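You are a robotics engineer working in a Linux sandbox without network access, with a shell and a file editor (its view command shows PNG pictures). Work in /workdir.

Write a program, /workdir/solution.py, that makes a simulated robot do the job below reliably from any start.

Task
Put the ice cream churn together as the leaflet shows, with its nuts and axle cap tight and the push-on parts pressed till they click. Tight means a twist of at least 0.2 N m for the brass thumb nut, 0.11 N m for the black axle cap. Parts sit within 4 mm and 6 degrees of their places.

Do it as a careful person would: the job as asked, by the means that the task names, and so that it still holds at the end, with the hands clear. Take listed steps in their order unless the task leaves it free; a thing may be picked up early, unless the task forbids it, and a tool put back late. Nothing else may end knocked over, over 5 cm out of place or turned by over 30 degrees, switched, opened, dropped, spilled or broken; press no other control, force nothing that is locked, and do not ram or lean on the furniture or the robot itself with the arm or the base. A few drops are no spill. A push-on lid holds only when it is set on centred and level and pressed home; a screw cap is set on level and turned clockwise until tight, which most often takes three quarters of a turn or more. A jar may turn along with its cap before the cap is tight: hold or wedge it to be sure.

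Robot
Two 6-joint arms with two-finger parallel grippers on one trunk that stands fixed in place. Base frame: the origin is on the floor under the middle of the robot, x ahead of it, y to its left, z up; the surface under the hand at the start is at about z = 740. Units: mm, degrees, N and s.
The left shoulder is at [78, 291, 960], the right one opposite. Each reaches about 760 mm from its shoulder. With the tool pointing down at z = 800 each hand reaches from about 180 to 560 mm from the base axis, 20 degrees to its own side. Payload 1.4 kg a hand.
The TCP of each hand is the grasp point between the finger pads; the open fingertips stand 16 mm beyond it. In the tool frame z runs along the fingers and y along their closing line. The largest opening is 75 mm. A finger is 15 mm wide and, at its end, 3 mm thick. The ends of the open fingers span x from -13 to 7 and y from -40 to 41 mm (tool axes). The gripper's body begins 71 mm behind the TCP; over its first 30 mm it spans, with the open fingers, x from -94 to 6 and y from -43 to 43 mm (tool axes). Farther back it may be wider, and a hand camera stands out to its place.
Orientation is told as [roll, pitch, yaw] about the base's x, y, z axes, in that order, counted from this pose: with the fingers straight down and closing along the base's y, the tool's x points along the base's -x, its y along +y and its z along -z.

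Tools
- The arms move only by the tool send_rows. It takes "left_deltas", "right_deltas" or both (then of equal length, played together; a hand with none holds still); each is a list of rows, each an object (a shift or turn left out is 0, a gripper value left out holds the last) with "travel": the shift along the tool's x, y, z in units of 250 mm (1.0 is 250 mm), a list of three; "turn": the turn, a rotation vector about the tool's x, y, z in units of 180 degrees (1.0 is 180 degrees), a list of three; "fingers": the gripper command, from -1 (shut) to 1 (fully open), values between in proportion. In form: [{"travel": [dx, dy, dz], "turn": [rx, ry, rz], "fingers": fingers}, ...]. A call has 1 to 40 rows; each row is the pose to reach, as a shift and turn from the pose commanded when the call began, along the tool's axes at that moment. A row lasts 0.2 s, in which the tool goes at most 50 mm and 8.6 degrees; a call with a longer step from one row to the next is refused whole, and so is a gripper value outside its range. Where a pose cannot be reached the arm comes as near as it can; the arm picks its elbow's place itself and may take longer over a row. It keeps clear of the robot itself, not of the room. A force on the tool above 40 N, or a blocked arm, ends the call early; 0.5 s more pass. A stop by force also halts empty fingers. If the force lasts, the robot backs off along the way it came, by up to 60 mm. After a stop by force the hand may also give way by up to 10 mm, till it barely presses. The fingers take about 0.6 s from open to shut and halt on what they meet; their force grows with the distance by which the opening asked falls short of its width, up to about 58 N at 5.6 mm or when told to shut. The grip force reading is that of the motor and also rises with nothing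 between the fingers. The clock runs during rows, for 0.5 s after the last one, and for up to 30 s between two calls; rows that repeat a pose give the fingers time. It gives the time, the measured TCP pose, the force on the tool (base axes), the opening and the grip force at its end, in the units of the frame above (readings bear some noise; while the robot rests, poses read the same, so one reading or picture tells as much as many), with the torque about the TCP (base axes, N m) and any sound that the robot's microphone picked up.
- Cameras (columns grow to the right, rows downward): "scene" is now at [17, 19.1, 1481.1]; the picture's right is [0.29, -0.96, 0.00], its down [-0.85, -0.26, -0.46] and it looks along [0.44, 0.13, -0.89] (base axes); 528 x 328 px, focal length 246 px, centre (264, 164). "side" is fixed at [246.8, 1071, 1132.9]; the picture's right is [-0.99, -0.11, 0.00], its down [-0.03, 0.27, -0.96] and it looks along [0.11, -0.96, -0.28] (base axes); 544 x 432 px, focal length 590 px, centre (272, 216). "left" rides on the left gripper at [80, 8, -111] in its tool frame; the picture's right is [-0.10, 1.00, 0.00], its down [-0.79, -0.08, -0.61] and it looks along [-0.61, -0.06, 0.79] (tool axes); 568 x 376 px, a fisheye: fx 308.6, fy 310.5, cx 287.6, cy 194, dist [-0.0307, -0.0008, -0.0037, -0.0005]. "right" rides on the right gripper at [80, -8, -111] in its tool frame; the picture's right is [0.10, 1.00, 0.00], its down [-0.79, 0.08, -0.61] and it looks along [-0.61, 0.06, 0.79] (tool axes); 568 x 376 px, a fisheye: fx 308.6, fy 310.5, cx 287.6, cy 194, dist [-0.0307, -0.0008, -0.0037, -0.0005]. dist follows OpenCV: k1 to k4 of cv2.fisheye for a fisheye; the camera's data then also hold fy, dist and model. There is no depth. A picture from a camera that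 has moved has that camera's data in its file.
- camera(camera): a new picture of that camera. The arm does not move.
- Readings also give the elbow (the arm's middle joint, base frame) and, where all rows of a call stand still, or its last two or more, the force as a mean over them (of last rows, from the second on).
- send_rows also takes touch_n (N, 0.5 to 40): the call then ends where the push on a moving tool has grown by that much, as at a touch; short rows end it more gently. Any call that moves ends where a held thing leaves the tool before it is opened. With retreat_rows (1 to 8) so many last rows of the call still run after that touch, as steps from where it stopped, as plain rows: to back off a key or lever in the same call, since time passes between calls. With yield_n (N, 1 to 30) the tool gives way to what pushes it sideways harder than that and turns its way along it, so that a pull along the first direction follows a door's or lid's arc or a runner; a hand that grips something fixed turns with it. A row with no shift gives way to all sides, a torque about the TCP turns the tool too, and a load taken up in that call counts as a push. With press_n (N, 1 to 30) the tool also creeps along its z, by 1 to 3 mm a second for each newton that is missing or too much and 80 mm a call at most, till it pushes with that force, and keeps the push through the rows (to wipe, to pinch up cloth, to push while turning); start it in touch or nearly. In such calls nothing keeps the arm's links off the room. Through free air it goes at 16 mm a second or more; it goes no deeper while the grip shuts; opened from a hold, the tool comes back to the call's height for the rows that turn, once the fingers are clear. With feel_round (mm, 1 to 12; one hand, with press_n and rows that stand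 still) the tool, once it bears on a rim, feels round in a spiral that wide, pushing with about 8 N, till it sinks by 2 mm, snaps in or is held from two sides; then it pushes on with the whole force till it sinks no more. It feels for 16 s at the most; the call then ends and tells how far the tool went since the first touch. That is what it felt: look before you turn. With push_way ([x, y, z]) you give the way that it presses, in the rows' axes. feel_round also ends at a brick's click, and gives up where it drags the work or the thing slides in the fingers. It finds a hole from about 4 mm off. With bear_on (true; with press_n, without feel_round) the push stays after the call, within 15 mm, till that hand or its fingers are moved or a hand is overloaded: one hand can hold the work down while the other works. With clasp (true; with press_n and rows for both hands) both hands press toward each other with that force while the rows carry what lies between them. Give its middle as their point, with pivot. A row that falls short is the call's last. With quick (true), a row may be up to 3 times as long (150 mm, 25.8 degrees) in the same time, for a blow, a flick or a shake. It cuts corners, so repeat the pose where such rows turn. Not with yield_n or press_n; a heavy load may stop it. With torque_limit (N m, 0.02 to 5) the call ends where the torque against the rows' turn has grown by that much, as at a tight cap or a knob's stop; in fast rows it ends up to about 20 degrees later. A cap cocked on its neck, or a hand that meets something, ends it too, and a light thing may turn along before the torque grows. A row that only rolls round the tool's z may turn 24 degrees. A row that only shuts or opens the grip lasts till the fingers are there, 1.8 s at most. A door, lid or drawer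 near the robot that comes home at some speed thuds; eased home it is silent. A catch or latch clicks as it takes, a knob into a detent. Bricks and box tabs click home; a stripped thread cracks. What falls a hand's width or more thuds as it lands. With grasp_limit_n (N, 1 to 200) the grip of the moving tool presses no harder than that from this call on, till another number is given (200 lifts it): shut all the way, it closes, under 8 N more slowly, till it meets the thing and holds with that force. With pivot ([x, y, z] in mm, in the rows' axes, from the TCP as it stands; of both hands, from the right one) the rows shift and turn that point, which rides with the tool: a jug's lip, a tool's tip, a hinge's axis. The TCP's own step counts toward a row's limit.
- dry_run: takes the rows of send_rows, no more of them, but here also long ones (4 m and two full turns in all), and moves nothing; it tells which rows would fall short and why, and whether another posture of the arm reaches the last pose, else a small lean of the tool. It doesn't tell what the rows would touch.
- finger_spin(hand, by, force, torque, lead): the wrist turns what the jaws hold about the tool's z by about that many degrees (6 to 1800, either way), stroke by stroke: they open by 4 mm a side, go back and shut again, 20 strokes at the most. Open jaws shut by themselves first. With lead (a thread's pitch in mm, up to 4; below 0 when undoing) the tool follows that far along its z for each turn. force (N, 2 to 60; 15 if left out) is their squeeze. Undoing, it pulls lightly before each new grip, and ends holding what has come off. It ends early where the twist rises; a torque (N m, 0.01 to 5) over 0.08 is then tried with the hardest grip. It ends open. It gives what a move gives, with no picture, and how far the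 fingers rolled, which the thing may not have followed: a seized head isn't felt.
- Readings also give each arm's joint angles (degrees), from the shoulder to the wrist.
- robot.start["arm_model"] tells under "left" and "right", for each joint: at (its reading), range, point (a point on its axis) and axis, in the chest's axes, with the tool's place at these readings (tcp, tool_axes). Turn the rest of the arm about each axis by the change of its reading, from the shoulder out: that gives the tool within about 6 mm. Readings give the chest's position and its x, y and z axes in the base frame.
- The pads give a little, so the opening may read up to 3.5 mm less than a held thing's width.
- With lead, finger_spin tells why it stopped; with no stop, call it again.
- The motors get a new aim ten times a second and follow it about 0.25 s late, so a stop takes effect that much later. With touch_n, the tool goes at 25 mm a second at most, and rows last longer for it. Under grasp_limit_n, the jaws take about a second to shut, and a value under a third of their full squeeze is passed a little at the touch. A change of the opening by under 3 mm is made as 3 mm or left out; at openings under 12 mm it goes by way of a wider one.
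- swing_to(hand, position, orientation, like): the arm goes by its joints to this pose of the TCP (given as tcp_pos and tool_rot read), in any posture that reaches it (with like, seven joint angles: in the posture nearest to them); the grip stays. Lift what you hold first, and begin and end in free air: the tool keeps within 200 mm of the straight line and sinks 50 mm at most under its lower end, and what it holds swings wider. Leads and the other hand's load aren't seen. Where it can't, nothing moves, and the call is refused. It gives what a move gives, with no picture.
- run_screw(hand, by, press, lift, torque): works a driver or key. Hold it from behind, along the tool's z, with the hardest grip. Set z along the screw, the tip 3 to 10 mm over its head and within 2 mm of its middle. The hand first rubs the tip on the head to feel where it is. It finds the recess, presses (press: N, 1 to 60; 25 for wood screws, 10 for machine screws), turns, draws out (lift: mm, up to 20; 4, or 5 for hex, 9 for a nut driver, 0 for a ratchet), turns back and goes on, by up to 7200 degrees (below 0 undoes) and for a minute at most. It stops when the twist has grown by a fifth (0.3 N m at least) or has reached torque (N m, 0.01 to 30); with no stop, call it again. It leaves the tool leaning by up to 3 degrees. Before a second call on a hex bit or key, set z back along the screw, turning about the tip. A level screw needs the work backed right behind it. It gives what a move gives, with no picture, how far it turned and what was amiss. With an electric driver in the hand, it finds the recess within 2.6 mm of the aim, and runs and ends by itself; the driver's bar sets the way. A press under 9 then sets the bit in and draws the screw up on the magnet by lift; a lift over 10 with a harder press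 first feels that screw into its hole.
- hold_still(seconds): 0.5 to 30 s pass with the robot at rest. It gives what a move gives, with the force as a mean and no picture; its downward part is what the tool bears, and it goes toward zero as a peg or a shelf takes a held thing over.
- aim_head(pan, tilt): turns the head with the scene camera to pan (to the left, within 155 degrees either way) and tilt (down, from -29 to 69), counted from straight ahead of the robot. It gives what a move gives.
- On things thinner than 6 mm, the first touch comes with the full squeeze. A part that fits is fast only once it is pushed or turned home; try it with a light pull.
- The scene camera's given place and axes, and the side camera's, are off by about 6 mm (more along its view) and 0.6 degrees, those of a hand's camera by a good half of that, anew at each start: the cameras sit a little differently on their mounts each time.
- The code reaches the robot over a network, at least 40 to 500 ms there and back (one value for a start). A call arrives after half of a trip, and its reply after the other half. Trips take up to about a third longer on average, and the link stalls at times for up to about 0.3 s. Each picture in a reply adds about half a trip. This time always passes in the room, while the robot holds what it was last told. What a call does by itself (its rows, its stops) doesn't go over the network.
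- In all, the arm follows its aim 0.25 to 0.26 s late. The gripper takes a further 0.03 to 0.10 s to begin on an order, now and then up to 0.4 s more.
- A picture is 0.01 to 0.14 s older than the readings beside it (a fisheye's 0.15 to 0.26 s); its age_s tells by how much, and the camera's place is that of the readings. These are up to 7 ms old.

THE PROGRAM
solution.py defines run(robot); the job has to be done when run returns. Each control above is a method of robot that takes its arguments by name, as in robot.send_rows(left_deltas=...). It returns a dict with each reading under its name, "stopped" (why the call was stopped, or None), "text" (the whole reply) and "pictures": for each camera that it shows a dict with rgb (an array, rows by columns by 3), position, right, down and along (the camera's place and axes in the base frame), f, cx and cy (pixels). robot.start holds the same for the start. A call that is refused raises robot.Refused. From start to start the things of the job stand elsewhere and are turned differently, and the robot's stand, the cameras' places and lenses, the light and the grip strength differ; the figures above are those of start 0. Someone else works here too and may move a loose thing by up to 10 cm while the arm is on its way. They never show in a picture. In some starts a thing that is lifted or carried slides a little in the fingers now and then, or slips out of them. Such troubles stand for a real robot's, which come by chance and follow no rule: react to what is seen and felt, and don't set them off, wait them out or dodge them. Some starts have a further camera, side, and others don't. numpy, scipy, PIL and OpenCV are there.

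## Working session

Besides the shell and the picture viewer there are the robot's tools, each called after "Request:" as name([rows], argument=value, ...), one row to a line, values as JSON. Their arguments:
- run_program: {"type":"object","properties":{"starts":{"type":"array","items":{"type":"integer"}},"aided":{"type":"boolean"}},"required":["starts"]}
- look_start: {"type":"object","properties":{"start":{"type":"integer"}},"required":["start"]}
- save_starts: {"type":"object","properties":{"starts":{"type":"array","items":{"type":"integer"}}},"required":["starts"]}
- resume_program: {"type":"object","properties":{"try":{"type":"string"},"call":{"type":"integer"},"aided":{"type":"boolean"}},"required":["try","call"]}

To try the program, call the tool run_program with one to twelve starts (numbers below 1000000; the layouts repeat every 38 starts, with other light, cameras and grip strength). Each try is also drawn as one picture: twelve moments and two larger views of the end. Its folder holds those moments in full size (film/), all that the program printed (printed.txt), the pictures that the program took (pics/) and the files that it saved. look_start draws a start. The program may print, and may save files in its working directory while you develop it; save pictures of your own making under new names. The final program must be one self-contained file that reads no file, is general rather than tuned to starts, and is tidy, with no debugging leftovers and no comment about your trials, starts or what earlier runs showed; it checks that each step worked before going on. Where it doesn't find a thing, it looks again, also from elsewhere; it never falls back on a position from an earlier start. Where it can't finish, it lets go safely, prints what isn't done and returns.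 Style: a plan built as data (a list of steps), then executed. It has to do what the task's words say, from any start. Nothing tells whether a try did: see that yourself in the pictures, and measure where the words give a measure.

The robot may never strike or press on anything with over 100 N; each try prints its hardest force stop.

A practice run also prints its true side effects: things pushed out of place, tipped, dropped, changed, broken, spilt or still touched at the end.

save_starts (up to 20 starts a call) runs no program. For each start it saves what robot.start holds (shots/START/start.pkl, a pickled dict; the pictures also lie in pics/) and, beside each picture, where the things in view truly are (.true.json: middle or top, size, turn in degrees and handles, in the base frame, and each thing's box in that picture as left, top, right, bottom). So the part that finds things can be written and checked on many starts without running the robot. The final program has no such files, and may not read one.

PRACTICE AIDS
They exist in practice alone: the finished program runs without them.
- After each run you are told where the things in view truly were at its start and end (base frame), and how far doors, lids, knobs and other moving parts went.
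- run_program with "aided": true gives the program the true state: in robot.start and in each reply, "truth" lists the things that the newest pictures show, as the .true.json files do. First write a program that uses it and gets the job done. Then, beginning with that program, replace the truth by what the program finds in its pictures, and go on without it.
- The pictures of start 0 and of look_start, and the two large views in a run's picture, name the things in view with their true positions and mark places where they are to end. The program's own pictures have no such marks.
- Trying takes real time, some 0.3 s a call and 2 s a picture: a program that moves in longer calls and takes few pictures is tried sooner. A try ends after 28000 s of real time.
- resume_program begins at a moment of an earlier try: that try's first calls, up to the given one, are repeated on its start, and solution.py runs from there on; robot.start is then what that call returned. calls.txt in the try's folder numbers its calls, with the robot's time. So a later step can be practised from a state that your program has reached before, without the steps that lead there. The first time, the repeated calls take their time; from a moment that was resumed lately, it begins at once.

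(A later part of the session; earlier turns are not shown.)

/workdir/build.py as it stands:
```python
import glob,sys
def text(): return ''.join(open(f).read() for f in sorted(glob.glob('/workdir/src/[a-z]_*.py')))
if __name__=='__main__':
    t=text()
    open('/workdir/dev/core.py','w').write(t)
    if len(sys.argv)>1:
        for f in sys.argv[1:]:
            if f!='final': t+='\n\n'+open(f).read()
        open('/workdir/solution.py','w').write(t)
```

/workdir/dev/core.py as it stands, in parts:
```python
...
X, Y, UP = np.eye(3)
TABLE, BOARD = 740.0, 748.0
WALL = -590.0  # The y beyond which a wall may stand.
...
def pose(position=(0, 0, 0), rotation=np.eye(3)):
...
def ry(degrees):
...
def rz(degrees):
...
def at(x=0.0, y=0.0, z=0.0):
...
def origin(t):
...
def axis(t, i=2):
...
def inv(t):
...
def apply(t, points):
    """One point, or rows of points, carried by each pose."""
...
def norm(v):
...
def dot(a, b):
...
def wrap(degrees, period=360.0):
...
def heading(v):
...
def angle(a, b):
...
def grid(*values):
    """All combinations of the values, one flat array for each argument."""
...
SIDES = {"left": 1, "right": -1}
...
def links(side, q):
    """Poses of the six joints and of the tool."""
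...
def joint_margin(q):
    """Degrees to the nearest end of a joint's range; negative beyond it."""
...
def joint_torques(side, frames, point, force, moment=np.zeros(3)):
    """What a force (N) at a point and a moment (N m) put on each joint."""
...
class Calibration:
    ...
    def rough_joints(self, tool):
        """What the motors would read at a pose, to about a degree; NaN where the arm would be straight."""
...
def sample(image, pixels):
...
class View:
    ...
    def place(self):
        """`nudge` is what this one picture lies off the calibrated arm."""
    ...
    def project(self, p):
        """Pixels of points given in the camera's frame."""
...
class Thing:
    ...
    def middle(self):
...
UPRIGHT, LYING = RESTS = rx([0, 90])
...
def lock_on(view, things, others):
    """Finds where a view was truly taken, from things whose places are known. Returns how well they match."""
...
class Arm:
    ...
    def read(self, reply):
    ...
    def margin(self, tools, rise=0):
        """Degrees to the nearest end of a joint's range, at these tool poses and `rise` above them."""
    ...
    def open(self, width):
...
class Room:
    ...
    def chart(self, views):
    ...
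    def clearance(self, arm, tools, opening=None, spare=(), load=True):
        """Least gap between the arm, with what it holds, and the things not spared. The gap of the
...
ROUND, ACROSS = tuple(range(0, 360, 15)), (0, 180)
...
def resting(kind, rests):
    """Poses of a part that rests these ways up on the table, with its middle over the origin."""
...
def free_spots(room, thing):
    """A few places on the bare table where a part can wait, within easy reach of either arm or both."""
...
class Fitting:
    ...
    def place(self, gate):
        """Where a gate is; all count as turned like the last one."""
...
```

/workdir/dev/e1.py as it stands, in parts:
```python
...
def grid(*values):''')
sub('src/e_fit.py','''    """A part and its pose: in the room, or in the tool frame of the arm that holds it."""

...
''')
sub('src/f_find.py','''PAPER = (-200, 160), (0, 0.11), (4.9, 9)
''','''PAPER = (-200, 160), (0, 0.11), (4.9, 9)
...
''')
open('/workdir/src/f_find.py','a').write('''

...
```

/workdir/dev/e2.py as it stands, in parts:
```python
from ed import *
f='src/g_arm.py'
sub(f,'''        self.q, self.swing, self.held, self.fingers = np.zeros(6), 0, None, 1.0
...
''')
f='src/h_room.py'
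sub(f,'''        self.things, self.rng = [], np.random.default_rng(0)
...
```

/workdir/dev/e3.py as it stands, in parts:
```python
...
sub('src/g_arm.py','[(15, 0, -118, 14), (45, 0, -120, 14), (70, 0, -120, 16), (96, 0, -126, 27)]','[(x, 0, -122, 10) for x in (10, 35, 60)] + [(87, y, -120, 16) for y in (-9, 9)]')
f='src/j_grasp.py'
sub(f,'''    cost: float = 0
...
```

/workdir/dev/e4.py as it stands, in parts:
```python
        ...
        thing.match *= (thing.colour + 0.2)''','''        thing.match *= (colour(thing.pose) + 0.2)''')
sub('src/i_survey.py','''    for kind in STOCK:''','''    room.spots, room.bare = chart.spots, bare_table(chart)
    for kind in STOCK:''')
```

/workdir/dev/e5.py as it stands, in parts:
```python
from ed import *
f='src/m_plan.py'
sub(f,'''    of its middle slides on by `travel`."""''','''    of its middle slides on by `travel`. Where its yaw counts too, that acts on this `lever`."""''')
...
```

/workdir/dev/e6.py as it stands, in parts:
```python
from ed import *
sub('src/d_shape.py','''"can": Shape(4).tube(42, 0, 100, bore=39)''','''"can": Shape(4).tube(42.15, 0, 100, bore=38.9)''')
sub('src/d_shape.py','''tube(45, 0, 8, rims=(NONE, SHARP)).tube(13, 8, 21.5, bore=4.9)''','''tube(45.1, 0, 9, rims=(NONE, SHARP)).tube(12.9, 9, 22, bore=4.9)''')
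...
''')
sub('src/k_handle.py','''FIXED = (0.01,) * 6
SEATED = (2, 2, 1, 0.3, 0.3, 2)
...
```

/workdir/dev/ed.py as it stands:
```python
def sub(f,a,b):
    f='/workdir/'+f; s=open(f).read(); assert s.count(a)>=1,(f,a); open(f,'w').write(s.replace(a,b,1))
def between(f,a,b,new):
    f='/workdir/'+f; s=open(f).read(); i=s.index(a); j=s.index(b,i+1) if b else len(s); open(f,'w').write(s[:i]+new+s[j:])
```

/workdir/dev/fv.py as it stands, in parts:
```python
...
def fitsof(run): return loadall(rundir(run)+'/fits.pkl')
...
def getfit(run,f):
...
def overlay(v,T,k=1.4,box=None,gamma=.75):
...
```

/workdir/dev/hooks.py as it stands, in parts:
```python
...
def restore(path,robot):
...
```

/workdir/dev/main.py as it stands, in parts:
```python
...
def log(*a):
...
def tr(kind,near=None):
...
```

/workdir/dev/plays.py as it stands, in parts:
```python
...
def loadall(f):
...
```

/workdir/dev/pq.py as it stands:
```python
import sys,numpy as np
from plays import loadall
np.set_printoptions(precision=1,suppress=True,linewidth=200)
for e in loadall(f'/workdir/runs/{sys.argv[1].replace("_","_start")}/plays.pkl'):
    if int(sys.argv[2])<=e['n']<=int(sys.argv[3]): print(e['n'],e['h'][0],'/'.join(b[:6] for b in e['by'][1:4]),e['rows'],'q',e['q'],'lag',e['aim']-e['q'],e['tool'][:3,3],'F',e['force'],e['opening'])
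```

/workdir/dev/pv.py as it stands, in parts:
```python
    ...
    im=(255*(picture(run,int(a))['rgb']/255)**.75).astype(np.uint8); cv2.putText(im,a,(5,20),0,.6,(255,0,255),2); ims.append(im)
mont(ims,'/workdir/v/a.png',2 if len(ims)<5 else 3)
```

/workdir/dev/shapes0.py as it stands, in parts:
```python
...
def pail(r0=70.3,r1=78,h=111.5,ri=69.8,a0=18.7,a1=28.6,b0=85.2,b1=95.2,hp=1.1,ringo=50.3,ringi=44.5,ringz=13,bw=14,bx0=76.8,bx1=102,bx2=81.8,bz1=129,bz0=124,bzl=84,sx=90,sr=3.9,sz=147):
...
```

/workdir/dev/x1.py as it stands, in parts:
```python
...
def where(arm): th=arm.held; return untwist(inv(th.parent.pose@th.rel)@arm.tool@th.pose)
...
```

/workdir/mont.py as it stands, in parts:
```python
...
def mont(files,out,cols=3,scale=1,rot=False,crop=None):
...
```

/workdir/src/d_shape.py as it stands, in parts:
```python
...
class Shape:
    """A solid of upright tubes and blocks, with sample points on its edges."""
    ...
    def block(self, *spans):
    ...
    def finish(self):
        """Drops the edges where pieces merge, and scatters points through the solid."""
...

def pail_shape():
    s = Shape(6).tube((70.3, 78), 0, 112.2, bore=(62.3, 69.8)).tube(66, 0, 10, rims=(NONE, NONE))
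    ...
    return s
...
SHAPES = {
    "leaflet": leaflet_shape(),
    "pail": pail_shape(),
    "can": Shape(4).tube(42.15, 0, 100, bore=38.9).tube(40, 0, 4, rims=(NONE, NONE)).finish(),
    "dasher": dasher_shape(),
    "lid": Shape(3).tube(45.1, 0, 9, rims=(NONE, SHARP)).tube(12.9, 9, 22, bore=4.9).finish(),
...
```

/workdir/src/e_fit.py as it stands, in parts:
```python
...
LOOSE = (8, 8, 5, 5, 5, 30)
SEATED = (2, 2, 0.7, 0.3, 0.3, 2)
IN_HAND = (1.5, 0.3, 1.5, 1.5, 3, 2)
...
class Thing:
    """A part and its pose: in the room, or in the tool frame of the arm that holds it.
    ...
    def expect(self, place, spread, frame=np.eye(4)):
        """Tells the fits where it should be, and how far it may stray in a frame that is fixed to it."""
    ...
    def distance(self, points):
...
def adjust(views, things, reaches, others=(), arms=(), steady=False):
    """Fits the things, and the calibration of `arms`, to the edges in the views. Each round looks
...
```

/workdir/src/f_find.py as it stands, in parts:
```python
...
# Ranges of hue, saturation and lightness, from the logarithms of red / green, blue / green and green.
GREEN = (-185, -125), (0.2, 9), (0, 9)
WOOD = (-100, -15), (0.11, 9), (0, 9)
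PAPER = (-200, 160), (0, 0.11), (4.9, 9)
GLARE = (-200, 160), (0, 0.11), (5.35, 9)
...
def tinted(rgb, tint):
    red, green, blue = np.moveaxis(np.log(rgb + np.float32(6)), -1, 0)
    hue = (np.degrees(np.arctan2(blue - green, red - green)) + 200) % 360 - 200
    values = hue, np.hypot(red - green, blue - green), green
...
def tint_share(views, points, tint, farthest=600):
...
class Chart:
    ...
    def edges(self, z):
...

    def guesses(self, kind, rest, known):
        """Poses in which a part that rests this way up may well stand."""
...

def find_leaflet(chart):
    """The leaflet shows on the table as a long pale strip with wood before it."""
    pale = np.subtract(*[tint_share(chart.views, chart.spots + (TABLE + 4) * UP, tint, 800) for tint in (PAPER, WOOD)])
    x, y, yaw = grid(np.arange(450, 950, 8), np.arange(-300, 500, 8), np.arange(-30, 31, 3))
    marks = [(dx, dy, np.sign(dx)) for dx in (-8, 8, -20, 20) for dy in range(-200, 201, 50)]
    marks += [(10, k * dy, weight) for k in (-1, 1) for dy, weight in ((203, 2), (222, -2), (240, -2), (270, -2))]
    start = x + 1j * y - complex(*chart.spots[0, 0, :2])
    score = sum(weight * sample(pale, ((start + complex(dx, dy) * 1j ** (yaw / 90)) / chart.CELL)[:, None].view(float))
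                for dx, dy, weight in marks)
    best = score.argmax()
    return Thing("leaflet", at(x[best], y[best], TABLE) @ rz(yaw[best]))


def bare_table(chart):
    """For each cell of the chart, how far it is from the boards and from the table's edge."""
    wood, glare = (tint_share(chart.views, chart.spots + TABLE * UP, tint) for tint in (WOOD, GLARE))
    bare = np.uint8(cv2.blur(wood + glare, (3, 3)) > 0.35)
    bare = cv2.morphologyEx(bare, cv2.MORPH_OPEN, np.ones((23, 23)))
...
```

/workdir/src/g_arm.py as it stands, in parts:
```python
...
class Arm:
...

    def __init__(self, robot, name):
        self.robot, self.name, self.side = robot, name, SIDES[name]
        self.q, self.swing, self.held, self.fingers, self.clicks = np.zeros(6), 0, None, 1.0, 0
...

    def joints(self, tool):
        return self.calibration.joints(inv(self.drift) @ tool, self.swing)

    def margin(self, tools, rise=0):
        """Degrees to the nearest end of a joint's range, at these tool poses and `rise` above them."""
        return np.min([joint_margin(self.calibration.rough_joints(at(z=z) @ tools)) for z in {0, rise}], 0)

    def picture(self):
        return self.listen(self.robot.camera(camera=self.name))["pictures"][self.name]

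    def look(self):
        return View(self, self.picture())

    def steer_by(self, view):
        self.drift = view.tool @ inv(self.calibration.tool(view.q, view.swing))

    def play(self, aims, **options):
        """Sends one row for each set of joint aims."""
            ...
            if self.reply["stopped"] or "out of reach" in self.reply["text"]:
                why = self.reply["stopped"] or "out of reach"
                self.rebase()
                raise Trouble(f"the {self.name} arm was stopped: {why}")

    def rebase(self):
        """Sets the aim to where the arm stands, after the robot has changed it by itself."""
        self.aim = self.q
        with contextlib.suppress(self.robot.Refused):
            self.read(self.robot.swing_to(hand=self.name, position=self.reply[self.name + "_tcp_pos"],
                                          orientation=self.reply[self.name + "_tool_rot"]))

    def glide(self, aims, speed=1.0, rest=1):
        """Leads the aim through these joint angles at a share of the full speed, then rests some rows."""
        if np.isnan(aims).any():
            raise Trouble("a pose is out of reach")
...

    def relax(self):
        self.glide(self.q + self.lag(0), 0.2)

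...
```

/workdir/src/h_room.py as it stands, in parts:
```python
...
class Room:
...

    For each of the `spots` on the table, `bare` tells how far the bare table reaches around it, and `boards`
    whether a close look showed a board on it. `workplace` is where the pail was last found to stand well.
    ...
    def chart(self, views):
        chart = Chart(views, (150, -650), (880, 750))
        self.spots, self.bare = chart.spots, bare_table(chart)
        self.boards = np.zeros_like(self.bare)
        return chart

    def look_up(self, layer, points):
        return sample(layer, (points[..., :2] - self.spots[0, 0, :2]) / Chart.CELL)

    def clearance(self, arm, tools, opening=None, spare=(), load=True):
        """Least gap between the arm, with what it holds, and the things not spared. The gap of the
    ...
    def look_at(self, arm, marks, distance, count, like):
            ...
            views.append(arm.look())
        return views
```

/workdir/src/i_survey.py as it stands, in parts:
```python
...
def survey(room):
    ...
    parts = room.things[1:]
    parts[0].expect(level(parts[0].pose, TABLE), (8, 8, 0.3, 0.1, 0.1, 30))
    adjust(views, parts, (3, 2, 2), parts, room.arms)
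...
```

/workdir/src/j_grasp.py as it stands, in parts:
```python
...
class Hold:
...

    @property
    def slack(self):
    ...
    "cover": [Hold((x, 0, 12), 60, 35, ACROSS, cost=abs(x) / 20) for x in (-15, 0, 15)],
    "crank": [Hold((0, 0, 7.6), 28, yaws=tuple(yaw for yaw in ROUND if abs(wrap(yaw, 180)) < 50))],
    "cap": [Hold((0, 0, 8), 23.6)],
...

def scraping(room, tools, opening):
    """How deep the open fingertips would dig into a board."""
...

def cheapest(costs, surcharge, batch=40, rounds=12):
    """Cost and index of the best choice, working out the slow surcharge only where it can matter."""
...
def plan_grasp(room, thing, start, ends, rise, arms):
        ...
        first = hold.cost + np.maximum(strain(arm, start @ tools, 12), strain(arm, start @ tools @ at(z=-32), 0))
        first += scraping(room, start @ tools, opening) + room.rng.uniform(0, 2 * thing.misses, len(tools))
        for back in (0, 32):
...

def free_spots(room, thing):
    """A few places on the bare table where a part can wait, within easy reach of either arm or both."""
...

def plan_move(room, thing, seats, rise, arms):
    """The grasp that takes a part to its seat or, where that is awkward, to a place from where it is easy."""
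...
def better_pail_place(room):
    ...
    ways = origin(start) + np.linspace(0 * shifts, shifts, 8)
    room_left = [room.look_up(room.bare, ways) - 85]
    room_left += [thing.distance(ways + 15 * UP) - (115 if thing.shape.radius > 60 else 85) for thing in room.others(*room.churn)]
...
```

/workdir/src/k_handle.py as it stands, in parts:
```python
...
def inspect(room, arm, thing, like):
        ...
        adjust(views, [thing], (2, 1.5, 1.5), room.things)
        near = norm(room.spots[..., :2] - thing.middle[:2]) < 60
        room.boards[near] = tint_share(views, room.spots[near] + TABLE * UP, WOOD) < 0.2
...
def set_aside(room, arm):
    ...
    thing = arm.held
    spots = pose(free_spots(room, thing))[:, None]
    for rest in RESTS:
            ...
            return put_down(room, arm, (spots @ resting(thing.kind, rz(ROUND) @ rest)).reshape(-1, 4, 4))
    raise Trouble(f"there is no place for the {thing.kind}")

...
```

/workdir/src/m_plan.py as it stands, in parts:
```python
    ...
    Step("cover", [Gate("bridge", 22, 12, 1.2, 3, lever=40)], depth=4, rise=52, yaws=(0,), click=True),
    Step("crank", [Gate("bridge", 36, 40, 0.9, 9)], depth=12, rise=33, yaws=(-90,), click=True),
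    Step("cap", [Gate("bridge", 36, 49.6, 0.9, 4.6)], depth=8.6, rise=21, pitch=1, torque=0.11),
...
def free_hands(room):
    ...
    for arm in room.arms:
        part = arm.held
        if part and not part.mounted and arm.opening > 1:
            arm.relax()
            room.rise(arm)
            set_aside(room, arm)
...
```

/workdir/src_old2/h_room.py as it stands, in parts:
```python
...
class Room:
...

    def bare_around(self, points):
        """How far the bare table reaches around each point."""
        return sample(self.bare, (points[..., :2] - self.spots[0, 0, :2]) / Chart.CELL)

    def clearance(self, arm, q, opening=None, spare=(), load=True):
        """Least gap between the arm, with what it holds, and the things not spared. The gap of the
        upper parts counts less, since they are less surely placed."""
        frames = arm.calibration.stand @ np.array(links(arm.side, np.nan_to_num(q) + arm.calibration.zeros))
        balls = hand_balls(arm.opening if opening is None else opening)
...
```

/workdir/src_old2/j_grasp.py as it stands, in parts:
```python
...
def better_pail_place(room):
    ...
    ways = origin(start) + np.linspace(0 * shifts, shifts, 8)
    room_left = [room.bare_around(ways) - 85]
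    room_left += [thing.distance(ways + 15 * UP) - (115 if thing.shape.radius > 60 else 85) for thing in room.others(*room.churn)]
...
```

```bash
cd /workdir/dev; cat > t43.py <<'E'
from offh import *
room=restore('/workdir/runs/034_start34/s320.pkl',None); arm=room.arms[1]; th=arm.held
sp=free_spots(room,th); print(sp)
ends=(pose(sp)[:,None]@resting(th.kind,rz(ROUND)@UPRIGHT)).reshape(-1,4,4); tools=ends@inv(th.pose)
print(room.clearance(arm,tools,arm.opening+8,['table'],load=False).reshape(len(sp),-1).max(1), arm.margin(tools,22).reshape(len(sp),-1).max(1))
ims=[]
for s in (0,1,4,7,15,19,22,24,27,30,34,37):
    f=sorted(glob.glob(f'/workdir/runs/034_start{s}/s[0-9]*.pkl'),key=lambda f:int(f.split('/s')[-1][:-4]))
    room=restore(f[0],None); im=np.dstack([np.uint8(np.clip(room.bare*3,0,255))]*3); im[room.bare==0]=(0,0,90); im[room.bare>40,1]=255
    for t in room.things: cv2.circle(im,tuple(((t.middle[:2]-room.spots[0,0,:2])/3).astype(int)),3,(255,0,0),-1)
    im=np.ascontiguousarray(im.transpose(1,0,2)[::-1,::-1]); cv2.putText(im,str(s),(5,20),0,.7,(255,255,0),2); ims.append(im)
mont(ims,'/workdir/v/a.png',4,.7)
E
python3 t43.py
```

```text
[[ 375. -545.    0.]
 [ 330.  190.    0.]
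 [ 330.  595.    0.]]
[-15.94   4.21   4.21] [ 52.86  20.96 -99.  ]
```

View /workdir/v/a.png

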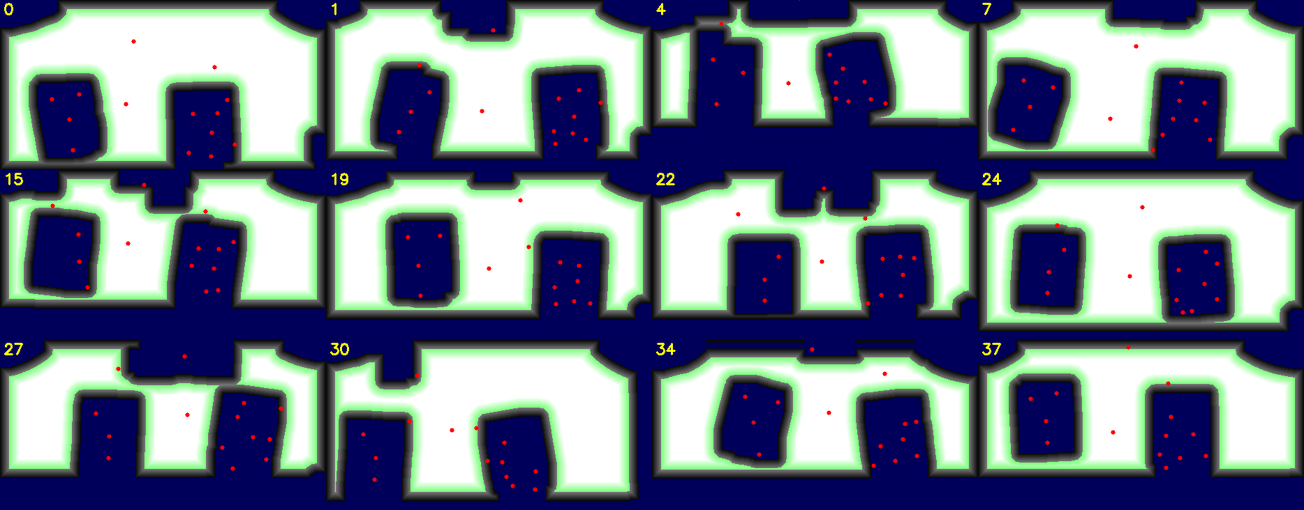

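```bash
cd /workdir/dev; cat > t44.py <<'E'
from offh import *
from plays import loadall
import re
run=sys.argv[1]; R=[]; LG=[]
for d in sorted(glob.glob(f'/workdir/runs/{run}_start*')):
    L=loadall(d+'/plays.pkl'); log=open(d+'/log.txt').read().split('\n'); pk={}; part=None; first=True
    stop=min([int(l.split()[0]) for l in log if 'was stopped' in l]+[9999]) if run=='034' else 9999
    for l in log:
        if '== fit' in l: part=l.split('fit ')[1].split(' cpu')[0]; first=True
        if 'poke aim' in l:
            a,g=[np.array(x.split(),float) for x in re.findall(r'\[(.*?)\]',l)[:2]]; pk[int(l.split()[0])]=(part,a,g,first); first=False
    for i,e in enumerate(L):
        if e['n']+1 in pk and e['n']<stop and 'bear' in e['by']:
            part,a,g,first=pk[e['n']+1]; s,dn=L[i-2],L[i-1]; side=SIDES[e['h']]
            P=[origin(links(side,x['q'])[-1]@at(z=18)) for x in (s,dn,e)]
            ns=0
            while 'settle' in L[i-2-ns]['by']: ns+=1
            R.append((part,first,ns,norm((P[1]-P[0])[:2]),(P[1]-P[0])[2],norm((P[2]-P[1])[:2]),(P[2]-P[1])[2],norm(a[:2]-g[:2]),g[2],(dn['aim']-dn['q'])[1],*(dn['q']-s['q']),*(e['q']-dn['q'])))
            LG.append(e['lags'].ravel())
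A=np.array([r[1:] for r in R],float); K=np.array([r[0] for r in R])
print(len(A),'cols: first nsettle desc_lat desc_z bear_lat bear_z miss gotz lag2')
for q in (10,50,90,98): print(q,np.percentile(A[:,:9],q,0))
print('dq desc rms',np.sqrt((A[:,9:15]**2).mean(0)),'bear',np.sqrt((A[:,15:]**2).mean(0)))
for k in dict.fromkeys(K): m=K==k; print(k.ljust(11),m.sum(),'fits',int(A[m,0].sum()),np.median(A[m,1:7],0))
top=A[:,7]>-2; print('on top',top.sum(),np.percentile(A[top][:,[2,3,4,5,6]],(50,90),0))
for q in (5,50,95): print('lags',q,np.percentile(LG,q,0))
E
python3 t44.py 034
```

```text
292 cols: first nsettle desc_lat desc_z bear_lat bear_z miss gotz lag2
10 [  0.00   2.00   0.51  -9.73   0.26  -6.64   0.40 -10.48   0.41]
50 [ 0.00  5.00  1.22 -6.73  0.74 -0.67  1.06 -3.20  0.79]
90 [ 1.00  5.00  2.05 -3.45  2.19 -0.10  2.73  0.29  1.12]
98 [ 1.00  5.00  2.88 -1.80  4.04  0.12  5.20  1.14  1.74]
dq desc rms [ 0.07  1.21  0.22  0.24  0.12  0.07] bear [ 0.07  0.36  0.30  0.31  0.29  0.08]
can         24 fits 11 [ 5.00  1.56 -6.02  0.72 -0.75  1.27]
dasher      24 fits 12 [ 5.00  0.77 -4.63  0.60 -2.60  1.33]
lid         25 fits 12 [ 5.00  1.69 -8.36  1.42 -4.03  1.36]
bridge      95 fits 16 [ 5.00  1.39 -6.03  0.71 -0.10  0.86]
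nut         53 fits 19 [ 5.00  1.11 -7.59  0.62 -0.81  1.12]
small gear  15 fits 9 [ 5.00  1.00 -7.91  1.90 -5.20  1.97]
large gear  8 fits 8 [ 5.00  0.85 -9.75  1.05 -5.87  0.83]
cover       14 fits 7 [ 5.00  0.99 -7.55  0.54 -0.91  1.19]
crank       7 fits 6 [ 5.00  1.15 -6.54  1.64 -6.34  1.25]
cap         13 fits 6 [ 5.00  0.67 -6.95  0.48 -0.52  0.85]
grip        14 fits 7 [ 5.00  0.88 -7.55  1.36 -4.63  2.13]
on top 131 [[ 1.30 -6.05  0.62 -0.20  1.04]
 [ 1.99 -4.46  1.06  0.00  2.60]]
lags 5 [-0.46 -1.18 -1.11 -0.89 -0.69 -0.61 -0.00  0.29  0.04 -0.05  0.14  0.11]
lags 50 [-0.31 -0.84 -0.66 -0.31 -0.33 -0.40  0.21  0.59  0.36  0.32  0.41  0.30]
lags 95 [-0.09 -0.59 -0.20  0.15 -0.08 -0.19  0.43  1.06  0.87  0.70  0.68  0.57]
```

```bash
cd /workdir/dev; cat > t45.py <<'E'
from fv import *
import multiprocessing as mp
W={'can':'cream can','lid':'can lid','large gear':'yellow gear','small gear':'orange gear','crank':'green crank'}
def tc(v,kind,near):
    L=[np.array(t['centre']) for t in v.truth if t['name'].endswith(W.get(kind,kind))]
    return min(L,key=lambda c:norm(c-near)) if L else None
VAR={'old':None,'all':lambda t:True,'fixed':lambda t:t.fit or t.kind in('nut','cover','cap'),'cov':lambda t:t.fit or t.kind in('cover',)}
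def f(s):
    run=f'034_{s}'; out=[]; F={}
    for e in fitsof(run):
        if e['by']=='lock_on' and any(t['holder'] for t in e['things']) and any(t['fit'] and t['kind']=='pail' for t in e['things']): F[e['views'][0]['n']]=e
    cnt={}
    for n,e in F.items():
        k=[t['kind'] for t in e['things'] if t['holder']][0]; cnt[k]=cnt.get(k,0)+1
        if k in('can','dasher','lid','bridge') or cnt[k]>6: continue
        V,T=getfit(run,e); v=V[0]; held=[t for t in T if t.holder][0]; pail=[t for t in T if t.kind=='pail'][0]
        churn=[t for t in T if not t.holder and norm((t.middle-pail.middle)[:2])<100 and t.middle[2]>790]; row=[]
        for name,sel in VAR.items():
            v.nudge=np.zeros(6); v.place(); m=lock_on(v,[t for t in churn if (sel(t) if sel else t.fit)],T)
            c=apply(v.tool,held.middle); a,b=tc(v,k,c),tc(v,'pail',c)
            if a is None or b is None: break
            row+=[norm(((c-pail.middle)-(a-b))[:2]),m]
        else: out.append((k,s,n,90-angle(origin(v.camera)-c,UP),*row))
    return out
with mp.Pool(2) as p: R=sum(p.map(f,[0,1,4,7,15,19,24,27,37],1),[])
pickle.dump(R,open('/tmp/t45.pkl','wb'))
K=np.array([r[0] for r in R]); A=np.array([r[3:] for r in R])
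print(list(VAR))
for k in dict.fromkeys(K): m=K==k; print(k.ljust(11),m.sum(),'rms',np.sqrt((A[m,1::2]**2).mean(0)),'max',A[m,1::2].max(0),'match',np.median(A[m,2::2],0),A[m,2::2].min(0))
for lo,hi in((-20,15),(15,30),(30,45),(45,90)): m=(A[:,0]>lo)&(A[:,0]<=hi); print(lo,hi,m.sum(),np.sqrt((A[m,1::2]**2).mean(0)))
E
time python3 t45.py
```

```text
['old', 'all', 'fixed', 'cov']
nut         54 rms [ 1.16  1.15  1.16  1.16] max [ 2.58  2.49  2.52  2.53] match [ 0.52  0.51  0.52  0.52] [ 0.40  0.39  0.39  0.39]
small gear  24 rms [ 0.88  0.92  0.91  0.89] max [ 1.77  1.79  1.79  1.79] match [ 0.55  0.52  0.51  0.56] [ 0.39  0.40  0.40  0.39]
large gear  24 rms [ 1.43  1.42  1.47  1.43] max [ 3.14  3.10  3.20  3.14] match [ 0.51  0.48  0.49  0.51] [ 0.44  0.40  0.41  0.44]
cover       21 rms [ 1.69  1.51  1.66  1.69] max [ 3.62  3.58  3.65  3.61] match [ 0.46  0.36  0.43  0.46] [ 0.39  0.27  0.36  0.39]
crank       17 rms [ 2.93  3.31  3.32  3.33] max [ 6.11  6.30  6.31  6.16] match [ 0.42  0.36  0.40  0.39] [ 0.19  0.24  0.29  0.24]
cap         22 rms [ 1.34  1.21  1.55  1.57] max [ 2.34  2.12  2.61  2.61] match [ 0.42  0.41  0.46  0.44] [ 0.38  0.28  0.39  0.39]
grip        27 rms [ 2.33  1.72  1.71  1.73] max [ 4.60  2.66  2.78  2.63] match [ 0.41  0.36  0.43  0.42] [ 0.29  0.27  0.29  0.28]
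-20 15 15 [ 3.65  3.38  3.37  3.32]
15 30 12 [ 2.22  2.33  2.35  2.45]
30 45 69 [ 1.60  1.51  1.67  1.67]
45 90 93 [ 1.03  1.00  0.99  1.00]
real	1m2.711s
user	1m50.907s
sys	0m1.121s
```

```bash
cd /workdir && cp -r src src_old3 && sed -n '125,180p' src/d_shape.py | grep -n "def " ; cd dev && cat > e42.py <<'E'
from ed import *
sub('src/d_shape.py','def pail_shape():','''def board_shape():
    """Just the rim of the blue board."""
    s = Shape(10)
    for k in (-1, 1):
        s.block((k * 117, k * 120), (-150, 150), (0, 11)).block((-120, 120), (k * 147, k * 150), (0, 11))
    s.edges = s.edges[s.edges[:, 0, 2] > 10]
    return s.finish()


def pail_shape():''')
sub('src/d_shape.py','''    "pail": pail_shape(),''','''    "board": board_shape(),
    "pail": pail_shape(),''')
sub('src/f_find.py','WOOD = ','BLUE = (105, 160), (0.17, 9), (0, 9)\nWOOD = ')
sub('src/f_find.py','def bare_table(chart):','''def find_board(chart, others):
    """The blue board is the largest blue patch on the right."""
    blue = tint_share(chart.views, chart.spots + BOARD * UP, BLUE) * (chart.spots[..., 1] < 200)
    patches, _ = cv2.findContours(cv2.morphologyEx(np.uint8(blue > 0.3), cv2.MORPH_OPEN, np.ones((5, 5))),
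                                  cv2.RETR_EXTERNAL, cv2.CHAIN_APPROX_SIMPLE)
    middle, (length, width), yaw = cv2.minAreaRect(max(patches, key=cv2.contourArea))
    board = Thing("board", at(*chart.spots[0, 0, :2] + chart.CELL * np.array(middle), TABLE) @ rz(yaw + 90 * (length > width)))
    board.raw=(board.pose,3*length,3*width); board.blue=blue
    board.expect(board.pose, FLAT)
    adjust(chart.views, [board], (6, 4, 2, 1.5), others, steady=True)
    return board


def bare_table(chart):''')
sub('src/e_fit.py','SEATED = ','FLAT = (8, 8, 0.3, 0.1, 0.1, 30)\nSEATED = ')
sub('src/i_survey.py','(8, 8, 0.3, 0.1, 0.1, 30)','FLAT')
E
python3 e42.py && cat > t46.py <<'E'
from fv import *
import multiprocessing as mp
def f(s):
    run=f'034_{s}'; e=[e for e in fitsof(run) if e['by']=='survey'][-1]; V,T=getfit(run,e)
    ch=Chart(V,(150,-650),(880,750)); b=find_board(ch,T); tr={t['name'][:4]:t for v in V for t in v.truth if 'board' in t['name']}; t=tr['blue']
    o=[]
    for k in tr:
        P=apply(pose(tr[k]['centre'])@rz(tr[k]['yaw']),np.c_[*grid(range(-100,101,20),range(-130,131,20),3)]); C=[]
        for v in V:
            p=apply(inv(v.camera),P); p=p[(norm(p)<600)&(p[:,2]>.45*norm(p))]
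            if len(p): px=v.project(p); C.append(sample(v.smooth,px)[sample(v.clear,px)>0])
        r,g,bl=np.log(np.concatenate(C)+6.).T; o+=[k,np.percentile((np.degrees(np.arctan2(bl-g,r-g))+200)%360-200,(25,50,90)).round(),np.percentile(np.hypot(r-g,bl-g),(10,50,80))]
    print(s,*[np.r_[origin(p)[:2]-t['centre'][:2],wrap(heading(axis(p,0))-t['yaw'],180)].round(1) for p in(b.raw[0],b.pose)],np.round(b.raw[1:]),'%.2f'%b.match,*o)
    v=min(V,key=lambda v:angle(apply(inv(v.camera),b.middle),[0,-.3,1])); return np.uint8(255*np.dstack([b.blue.T]*3)),overlay(v,[b],1)
with mp.Pool(2) as p: R=p.map(f,[0,1,4,7,15,19,22,24,27,30,34,37],1)
mont([r[0] for r in R],'/workdir/v/a.png',4,.6)
E
python3 t46.py
```

```text
2:def dasher_shape():
10:def bridge_shape():
15:def gear_shape(teeth, bore, hubs=()):
26:def cover_shape():
32:def crank_shape():
37:def grip_shape():
42:def leaflet_shape():
49:def finger_shape(opening):
1 [-0.80 -3.70  0.30] [ 0.10 -2.90  0.20] [ 301.00  243.00] 0.42 grey [ 139.00  146.00  152.00] [ 0.05  0.14  0.17] blue [ 146.00  147.00  149.00] [ 0.23  0.31  0.34]
4 [-1.50 -1.80  0.50] [-1.30 -1.20  0.40] [ 300.00  239.00] 0.43 grey [  90.00  124.00  131.00] [ 0.03  0.11  0.13] blue [ 135.00  137.00  142.00] [ 0.18  0.24  0.27]
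15 [-2.90 -2.70 -0.10] [-2.90 -2.70 -0.10] [ 239.00  300.00] 0.38 grey [  11.00  123.00  132.00] [ 0.03  0.06  0.07] blue [ 141.00  143.00  146.00] [ 0.17  0.24  0.28]
22 [-1.40 -1.20 -0.10] [-1.40 -0.80 -0.10] [ 300.00  241.00] 0.36 grey [-150.00  144.00  154.00] [ 0.02  0.10  0.13] blue [ 148.00  149.00  153.00] [ 0.17  0.25  0.28]
27 [-1.80 -0.70 -0.30] [-1.80  0.30 -0.30] [ 242.00  300.00] 0.37 grey [ 102.00  129.00  135.00] [ 0.04  0.12  0.15] blue [ 138.00  141.00  144.00] [ 0.18  0.25  0.28]
34 [-1.20 -2.10 -0.20] [-1.50 -1.80 -0.20] [ 297.00  236.00] 0.39 grey [  78.00  128.00  136.00] [ 0.02  0.08  0.10] blue [ 144.00  148.00  153.00] [ 0.10  0.19  0.22]
0 [-1.60 -3.20 -0.20] [-0.80 -2.80 -0.10] [ 299.00  236.00] 0.44 grey [   0.00   90.00  117.00] [ 0.02  0.04  0.06] blue [ 136.00  138.00  141.00] [ 0.12  0.17  0.20]
7 [-0.80 -1.30  0.20] [ 0.20 -1.50  0.40] [ 240.00  300.00] 0.41 grey [ 130.00  135.00  140.00] [ 0.05  0.15  0.17] blue [ 138.00  139.00  143.00] [ 0.18  0.24  0.27]
19 [ 0.40 -1.70  0.80] [ 0.20 -1.00  0.80] [ 238.00  298.00] 0.46 grey [-195.00 -180.00  158.00] [ 0.05  0.10  0.12] blue [-190.00  155.00  159.00] [ 0.14  0.20  0.23]
24 [-1.60 -1.90  0.60] [-0.90 -1.70  0.70] [ 298.00  237.00] 0.47 grey [-196.00 -152.00  158.00] [ 0.03  0.08  0.12] blue [ 150.00  154.00  157.00] [ 0.12  0.17  0.21]
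30 [15.00  2.60 -0.40] [11.70  2.10 -0.20] [ 265.00  240.00] 0.24 grey [  53.00  106.00  120.00] [ 0.05  0.08  0.11] blue [ 137.00  142.00  145.00] [ 0.15  0.19  0.21]
37 [ 0.00 -1.50  0.00] [-0.40 -1.10 -0.10] [ 237.00  294.00] 0.43 grey [-130.00  -56.00  141.00] [ 0.02  0.06  0.26] blue [ 146.00  151.00  155.00] [ 0.15  0.19  0.22]
```

```bash
cd /workdir/dev && cat > e43.py <<'E'
from ed import *
s=open('/workdir/src/f_find.py').read().replace('(-200, 160)','ANY_HUE').replace('+ 200) % 360 - 200','+ 188) % 360 - 188').replace('BLUE = (105, 160), (0.17, 9)','BLUE = (105, 172), (0.1, 9)').replace('GREEN = (','ANY_HUE = (-188, 172)\nGREEN = (',1)
open('/workdir/src/f_find.py','w').write(s)
between('src/f_find.py','def find_leaflet(chart):','def bare_table','''def find_leaflet(chart):
    """The leaflet shows on the table as a long pale strip with wood before it."""
    pale = np.subtract(*[tint_share(chart.views, chart.spots + (TABLE + 4) * UP, tint, 800) for tint in (PAPER, WOOD)])
    marks = [(dx, dy, np.sign(dx)) for dx in (-8, 8, -20, 20) for dy in range(-200, 201, 50)]
    marks += [(10, k * dy, weight) for k in (-1, 1) for dy, weight in ((203, 2), (222, -2), (240, -2), (270, -2))]
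    return Thing("leaflet", chart.lay(marks, pale, range(450, 950, 8), range(-300, 500, 8), range(-30, 31, 3)))


def find_board(chart):
    """The pose of the blue board, whose rim stands in the way of the fingers."""
    blue = np.subtract(*[tint_share(chart.views, chart.spots + (BOARD - 2) * UP, tint) for tint in (BLUE, WOOD)])
    marks = [(*point[:2] + step * axis(rz(90 * round(heading(point / [120, 150, 1]) / 90)), 0)[:2], -np.sign(step))
             for point in SHAPES["board"].hull for step in (-9, -4, -1.5, 1.5, 4, 9)]
    return chart.lay(marks, blue, range(250, 700, 8), range(-450, 100, 8), range(0, 180, 3))


''')
sub('src/f_find.py','''    def guesses(self''','''    def lay(self, marks, layer, *ranges):
        """The pose, within these ranges of x, y and yaw, at which marks (x, y, weight) gather most from a layer."""
        for _ in range(2):
            x, y, yaw = grid(*ranges)
            start, spin = x + 1j * y - complex(*self.spots[0, 0, :2]), 1j ** (yaw / 90)
            best = sum(weight * sample(layer, ((start + complex(dx, dy) * spin) / self.CELL)[:, None].view(float))
                       for dx, dy, weight in marks).argmax()
            ranges = [values[best] + np.linspace(-span, span, 17) for values, span in ((x, 8), (y, 8), (yaw, 3))]
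        return at(x[best], y[best], TABLE) @ rz(yaw[best])

    def guesses(self''')
between('src/d_shape.py','def board_shape():','def pail_shape','''def board_shape():
    """Just the rim of the blue board."""
    s = Shape(30)
    for k in (-1, 1):
        s.block((k * 117, k * 120), (-150, 150), (0, 11)).block((-120, 120), (k * 147, k * 150), (0, 11))
    return s.finish()


''')
E
python3 e43.py; sed -n '/^def grid/,/^$/p;/^def heading/,/^$/p;/^def level/,/^$/p' ../src/a_geom.py; sed -n '/^def sample/,/^$/p' ../src/*.py; sed -n 1,25p ../src/a_geom.py
```

```text
def heading(v):
    return np.degrees(np.arctan2(v[..., 1], v[..., 0]))

def level(t, z=None):
    """The upright pose with the same origin and heading, or at another height."""
    return at(t[..., 0, 3], t[..., 1, 3], t[..., 2, 3] if z is None else z) @ rz(heading(axis(t, 0)))

def grid(*values):
    """All combinations of the values, one flat array for each argument."""
    return [g.ravel() for g in np.meshgrid(*values, indexing="ij")]
def sample(image, pixels):
    flat = np.asarray(pixels, np.float32).reshape(-1, 2)
    rows = np.pad(flat, ((0, 512 - len(flat) % 512), (0, 0))).reshape(-1, 512, 2)
    out = cv2.remap(image, rows, None, cv2.INTER_LINEAR, borderMode=cv2.BORDER_CONSTANT)
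    return out.reshape((-1,) + image.shape[2:])[:len(flat)].reshape(pixels.shape[:-1] + image.shape[2:])

import contextlib
import itertools
from dataclasses import dataclass
from functools import cache, cached_property

import cv2
import numpy as np
from scipy.spatial.transform import Rotation


# ---------------------------------------------------------------- poses
# Lengths are in mm and angles in degrees. A pose is a 4 x 4 matrix; all
# helpers also take stacks of them.

X, Y, UP = np.eye(3)
TABLE, BOARD = 740.0, 748.0
WALL = -590.0  # The y beyond which a wall may stand.


def turn(vector):
    """Rotation matrix of a rotation vector."""
    vector = np.asarray(vector, float)
    flat = Rotation.from_rotvec(np.radians(vector.reshape(-1, 3))).as_matrix()
    return flat.reshape(vector.shape[:-1] + (3, 3))
```

```bash
cd /workdir/dev && cat > e44.py <<'E'
from ed import *
between('src/f_find.py','    marks = [(*point[:2]','    return chart.lay(marks, blue','''    marks = [(k * dx, k * dy, -np.sign(out)) for k, out, along in zip(*grid((-1, 1), (-8, -2, 2, 8), range(-105, 106, 30)))
             for dx, dy in ((120 + out, 1.25 * along), (along, 150 + out))]
''')
sub('src/e_fit.py','FLAT = (8, 8, 0.3, 0.1, 0.1, 30)\n','')
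sub('src/i_survey.py','FLAT','(8, 8, 0.3, 0.1, 0.1, 30)')
# room
between('src/h_room.py','    For each of the `spots`','    @property','''    For each of the `spots` on the table, `bare` tells how far the bare table reaches around it. `board` is
    the pose of the blue board, and `workplace` is where the pail was last found to stand well.
    """

    def __init__(self, robot):
        self.arms = []
        self.arms += [Arm(robot, name, self.arms) for name in SIDES]
        self.things, self.rng = [], np.random.default_rng(0)
        self.spots = self.bare = self.board = None
        self.workplace = np.zeros(3)

''')
sub('src/h_room.py','''        self.spots, self.bare = chart.spots, bare_table(chart)
        self.boards = np.zeros_like(self.bare)
''','''        self.spots, self.bare, self.board = chart.spots, bare_table(chart), find_board(chart)
''')
between('src/h_room.py','    def look_up','    def clearance','''    def bare_around(self, points):
        return sample(self.bare, (points[..., :2] - self.spots[0, 0, :2]) / Chart.CELL)

    def board_around(self, points):
        """How far the blue board reaches around each point; negative beside it."""
        return ([120, 150] - abs(apply(inv(self.board), points)[..., :2])).min(-1)

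''')
sub('src/j_grasp.py','room.look_up(room.bare, ways)','room.bare_around(ways)')
between('src/k_handle.py','        near = norm(room.spots','    return views\n\n\ndef inspect_churn','')
between('src/j_grasp.py','def scraping','def cheapest','''def scraping(room, tools, hold):
    """How near the closing fingertips would come to the blue board, and most of all to its rim."""
    gone = np.outer((-1, 1), (hold.width + hold.slack) / 2 + np.arange(-1, 12, 3)).ravel()
    tips = apply(tools, np.array([(x, y, z) for x, z in ((6, 15), (-5, 15), (-14, 2)) for y in gone]))
    floor = np.maximum(BOARD + 1 - tips[..., 2], 0) * (room.board_around(tips) > 0)
    rim = np.maximum(4 - SHAPES["board"].distance(apply(inv(room.board), tips)), 0)
    return floor.max(-1) + rim.max(-1) ** 2 / 3


def blindness(room, tools):
    """How badly the camera would see the churn: past the fingers, or from too low an angle."""
    behind = dot(axis(tools, 0)[..., :2], (origin(tools) - room.mounted("pail").middle)[..., :2])
    low = angle(2 * axis(tools, 0) - 3 * axis(tools), UP) - 45
    return np.clip(behind / 90, 0, 1) + (np.maximum(low, 0) / 22) ** 2


''')
sub('src/j_grasp.py','scraping(room, start @ tools, opening)','scraping(room, start @ tools, hold)')
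between('src/j_grasp.py','def free_spots','def plan_move','''def free_spots(room, thing, more=0):
    """Shifts to places on the table or the blue board where a part can wait: those within easiest
    reach of either arm and of both, and some more."""
    spots = room.spots[::5, ::5].reshape(-1, 3)
    spots = spots + np.outer(room.board_around(spots) > 0, (BOARD - TABLE) * UP)
    reach = norm(thing.shape.hull[:, :2] - thing.shape.centre[:2]).max()
    gaps = [other.distance(spots + z * UP) for other in room.others(thing) for z in (BOARD + 5, BOARD + 115)]
    gap = np.min([spots[:, 1] - WALL, *gaps], 0) - reach
    free = np.minimum(np.maximum(room.bare_around(spots), room.board_around(spots)) - reach, gap) > 25
    spots, gap = spots[free], gap[free]
    if not len(spots):
        return spots
    far = np.array([abs(norm(spots[:, :2] - arm.base) - 400) + np.maximum(130 - gap, 0) for arm in room.arms])
    return spots[np.unique([*far.argmin(1), far.max(0).argmin(), *room.rng.integers(len(spots), size=more)])]


''')
between('src/k_handle.py','    spots = pose(free_spots(room, thing))[:, None]','    raise Trouble(f"there is no place','''    for rest, more in itertools.product(RESTS, (0, 60)):
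        ends = pose(free_spots(room, thing, more))[:, None] @ resting(thing.kind, rz(ROUND) @ rest)
        with contextlib.suppress(Trouble):
            return put_down(room, arm, ends.reshape(-1, 4, 4))
''')
sub('src/j_grasp.py','abs(wrap(yaw, 180)) < 50','abs(wrap(yaw, 180)) <= 30')
sub('src/m_plan.py','yaws=(-90,)','yaws=(-90, -100, -80)')
# arm
sub('src/g_arm.py','''    def __init__(self, robot, name):
        self.robot, self.name, self.side = robot, name, SIDES[name]''','''    def __init__(self, robot, name, pair):
        self.robot, self.name, self.side, self.pair = robot, name, SIDES[name], pair''')
between('src/g_arm.py','    def joints(self','    def picture','''    def joints(self, tool):
        """What the motors read at a tool pose. Where the arm falls just short of it, the hand leans outward."""
        tool = inv(self.drift) @ tool
        outward = pose(origin(tool)) @ rz(heading(origin(tool)[..., :2] - self.base))
        q = self.calibration.joints(tool, self.swing)
        for lean in ry(-np.arange(0.5, 6, 0.5)):
            if not (bent := q[..., 2:3] > 29).all():
                q = np.where(bent, q, self.calibration.joints(outward @ lean @ inv(outward) @ tool, self.swing))
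        return q

    def margin(self, tools, rise=0):
        """Degrees to the nearest end of a joint's range, at these tool poses and `rise` above them.
        The elbow's last degrees count little, since they add little to the reach."""
        q = np.array([self.calibration.rough_joints(at(z=z) @ tools) for z in {0, rise}])
        return np.fmin(joint_margin(q), 1 + (q[..., 2] - 13.8) ** 2 / 130).min(0)

''')
between('src/g_arm.py','                why = self.reply["stopped"]','    def glide','''                why = self.reply["stopped"] or "out of reach"
                for arm in self.pair:
                    arm.rebase(self.reply)
                raise Trouble(f"the {self.name} arm was stopped: {why}")

    def rebase(self, reply):
        """Sets the aim to where the arm stands, since a stop of either arm changes the aims of both."""
        with contextlib.suppress(self.robot.Refused):
            self.read(reply)
            self.aim = self.q
            self.read(self.robot.swing_to(hand=self.name, position=reply[self.name + "_tcp_pos"],
                                          orientation=reply[self.name + "_tool_rot"]))

''')
sub('src/g_arm.py','''    def relax(self):
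        self.glide(self.q + self.lag(0), 0.2)''','''    def relax(self, rest=1):
        self.glide(self.q + self.lag(0), 0.2, rest)''')
sub('src/m_plan.py','''        part = arm.held
        if part and not part.mounted and arm.opening > 1:
            arm.relax()
''','''        if part := arm.held:
            arm.relax(rest=10)
        if part and not part.mounted and arm.opening > 1:
''')
E
python3 e44.py && sed -i 's/b=find_board(ch,T)/b=find_board(ch)/; /^    o=\[\]/,/r,g,bl/d; s/^    print(s,.*/    print(s,np.r_[origin(b)[:2]-t["centre"][:2],wrap(heading(axis(b,0))-t["yaw"],180)].round(1))/; /^    v=min/d; /^mont/d' t46.py && time python3 t46.py; cat > t47.py <<'E'
from offh import *
from plays import loadall
for d in sorted(glob.glob(f'/workdir/runs/{sys.argv[1]}_start*')):
    o=[]
    for e in loadall(d+'/plays.pkl'):
        if 'rise' in e['by'] and 'pick' in e['by']:
            side=SIDES[e['h']]; eff=joint_torques(side,links(side,e['q']),origin(e['tool']),UP)/Arm.STIFFNESS
            ex=e['aim']-e['q']; ex=ex-np.clip(ex,*e['lags']); o.append('%.1f/%.0f'%(ex@eff/(eff@eff),-e['force'][2]))
    print(d[-7:],*o)
E
python3 t47.py 034; python3 pq.py 034_7 830 900 | grep " r " | awk 'NR%6==0' | head -5
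```

```text
1 [ 1.00 -6.00  0.10]
4 [-1.00 -2.00  0.90]
15 [-2.00 -3.00  0.10]
22 [-1.00 -3.00  0.40]
27 [-1.00  0.00 -0.20]
34 [-1.00 -3.00 -0.20]
0 [-2.00 -3.00 -0.10]
7 [ 0.00 -2.00  0.90]
19 [ 1.00 -2.00  0.60]
24 [-1.00 -2.00  0.10]
30 [-1.00 -1.00 -0.20]
37 [ 1.00 -1.00  0.00]
_start0 3.0/4 0.7/2 1.0/2 0.9/3 0.1/1 0.5/2 0.2/2 0.5/2 -0.2/2 1.0/2 0.0/2 0.4/1 0.3/2
_start1 2.0/3 1.1/2 1.1/2 2.4/3 0.3/2 0.3/2 0.3/1 1.3/2 0.2/1 0.8/1 0.5/2 0.2/2
start15 1.8/4 3.8/4 -0.7/0 1.3/1 2.1/3 0.4/2 0.9/2 0.3/1 1.7/1 0.4/1 -0.0/2 0.3/3 0.1/2 0.1/1 0.4/3 0.1/2 0.5/2 0.6/2 0.5/2 0.2/1 0.0/2 -0.1/2
start19 0.5/4 0.3/2 0.7/2 0.4/3 0.5/2 0.3/1 0.4/-0 0.5/2 0.4/3 0.2/2 -0.3/1 -0.4/2
start22 1.9/4 1.6/4 0.5/2 0.0/-1 1.4/2 1.0/4 0.6/2
start24 1.0/3 1.6/1 1.5/2 1.9/3 0.1/2 0.4/2 0.5/2 0.6/2 0.6/1 1.8/2 0.6/1 0.7/2 0.5/2
start27 3.7/3 0.1/0 0.1/1 1.0/2 0.7/2 1.8/3 1.2/2 0.7/1 0.2/1 0.8/2 0.0/-0
start30 2.3/4 1.1/1 1.5/3 1.6/3 1.4/3 2.2/4 2.7/4 1.3/4 2.0/3
start34 1.3/3 0.2/1 1.3/2 0.9/3 0.7/2
start37 2.1/4 0.0/1 0.6/2 1.0/2 1.6/4 0.8/1 0.5/1 1.0/2 0.8/1 1.0/2 0.8/2 0.4/2 0.1/2 0.1/0 -0.1/2
_start4 1.1/3 -0.4/-0 0.9/1 0.9/2 1.4/2 0.5/2 3.6/6 0.1/2
_start7 0.5/4 1.1/1 0.4/1 2.6/4 1.1/2 0.3/1 0.2/1 1.5/0 0.5/2 0.0/0 0.1/2 0.3/1 0.7/1 0.0/1 0.1/1
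836 r bear/g/push_h 6 q [ 55.4  50.1  48.5  62.0  64.0 -53.6] lag [ 0.3  4.0  2.9  3.2  2.7  0.3] [ 324.9  154.8  917.0] F [-0.8, -1.5, 11.1] 26.1
842 r lead/move/go 10 q [ 76.5  49.7  37.2  82.2  99.0   1.9] lag [ 0.4 -1.0 -0.0  1.1  0.1  0.6] [ 192.7  141.0  959.8] F [0.7, 4.7, 0.1] 74.9
854 r take_h/g/pick 2 q [ 16.1  30.1 110.2  21.4  83.2 -38.6] lag [ 0.5 -1.1  1.0 -0.3 -0.3  0.5] [ 442.6 -201.6  799.2] F [1.0, 0.5, -1.5] 40.2
861 r take_h/g/pick 6 q [  16.5   34.6  111.4   22.0  112.1   60.3] lag [ 0.3 -0.3  0.4  0.2  0.5  0.3] [ 435.5 -217.7  768.0] F [-0.6, 0.4, 0.5] 22.2
870 r lead/move/settle 7 q [60.0 49.9 41.0 63.7 88.1 -4.8] lag [ 0.4 -0.3  0.4 -0.1 -0.0  0.2] [ 325.0  155.3  947.4] F [-3.0, -2.0, -1.7] 22.2
real	0m8.132s
user	0m12.755s
sys	0m2.613s
```

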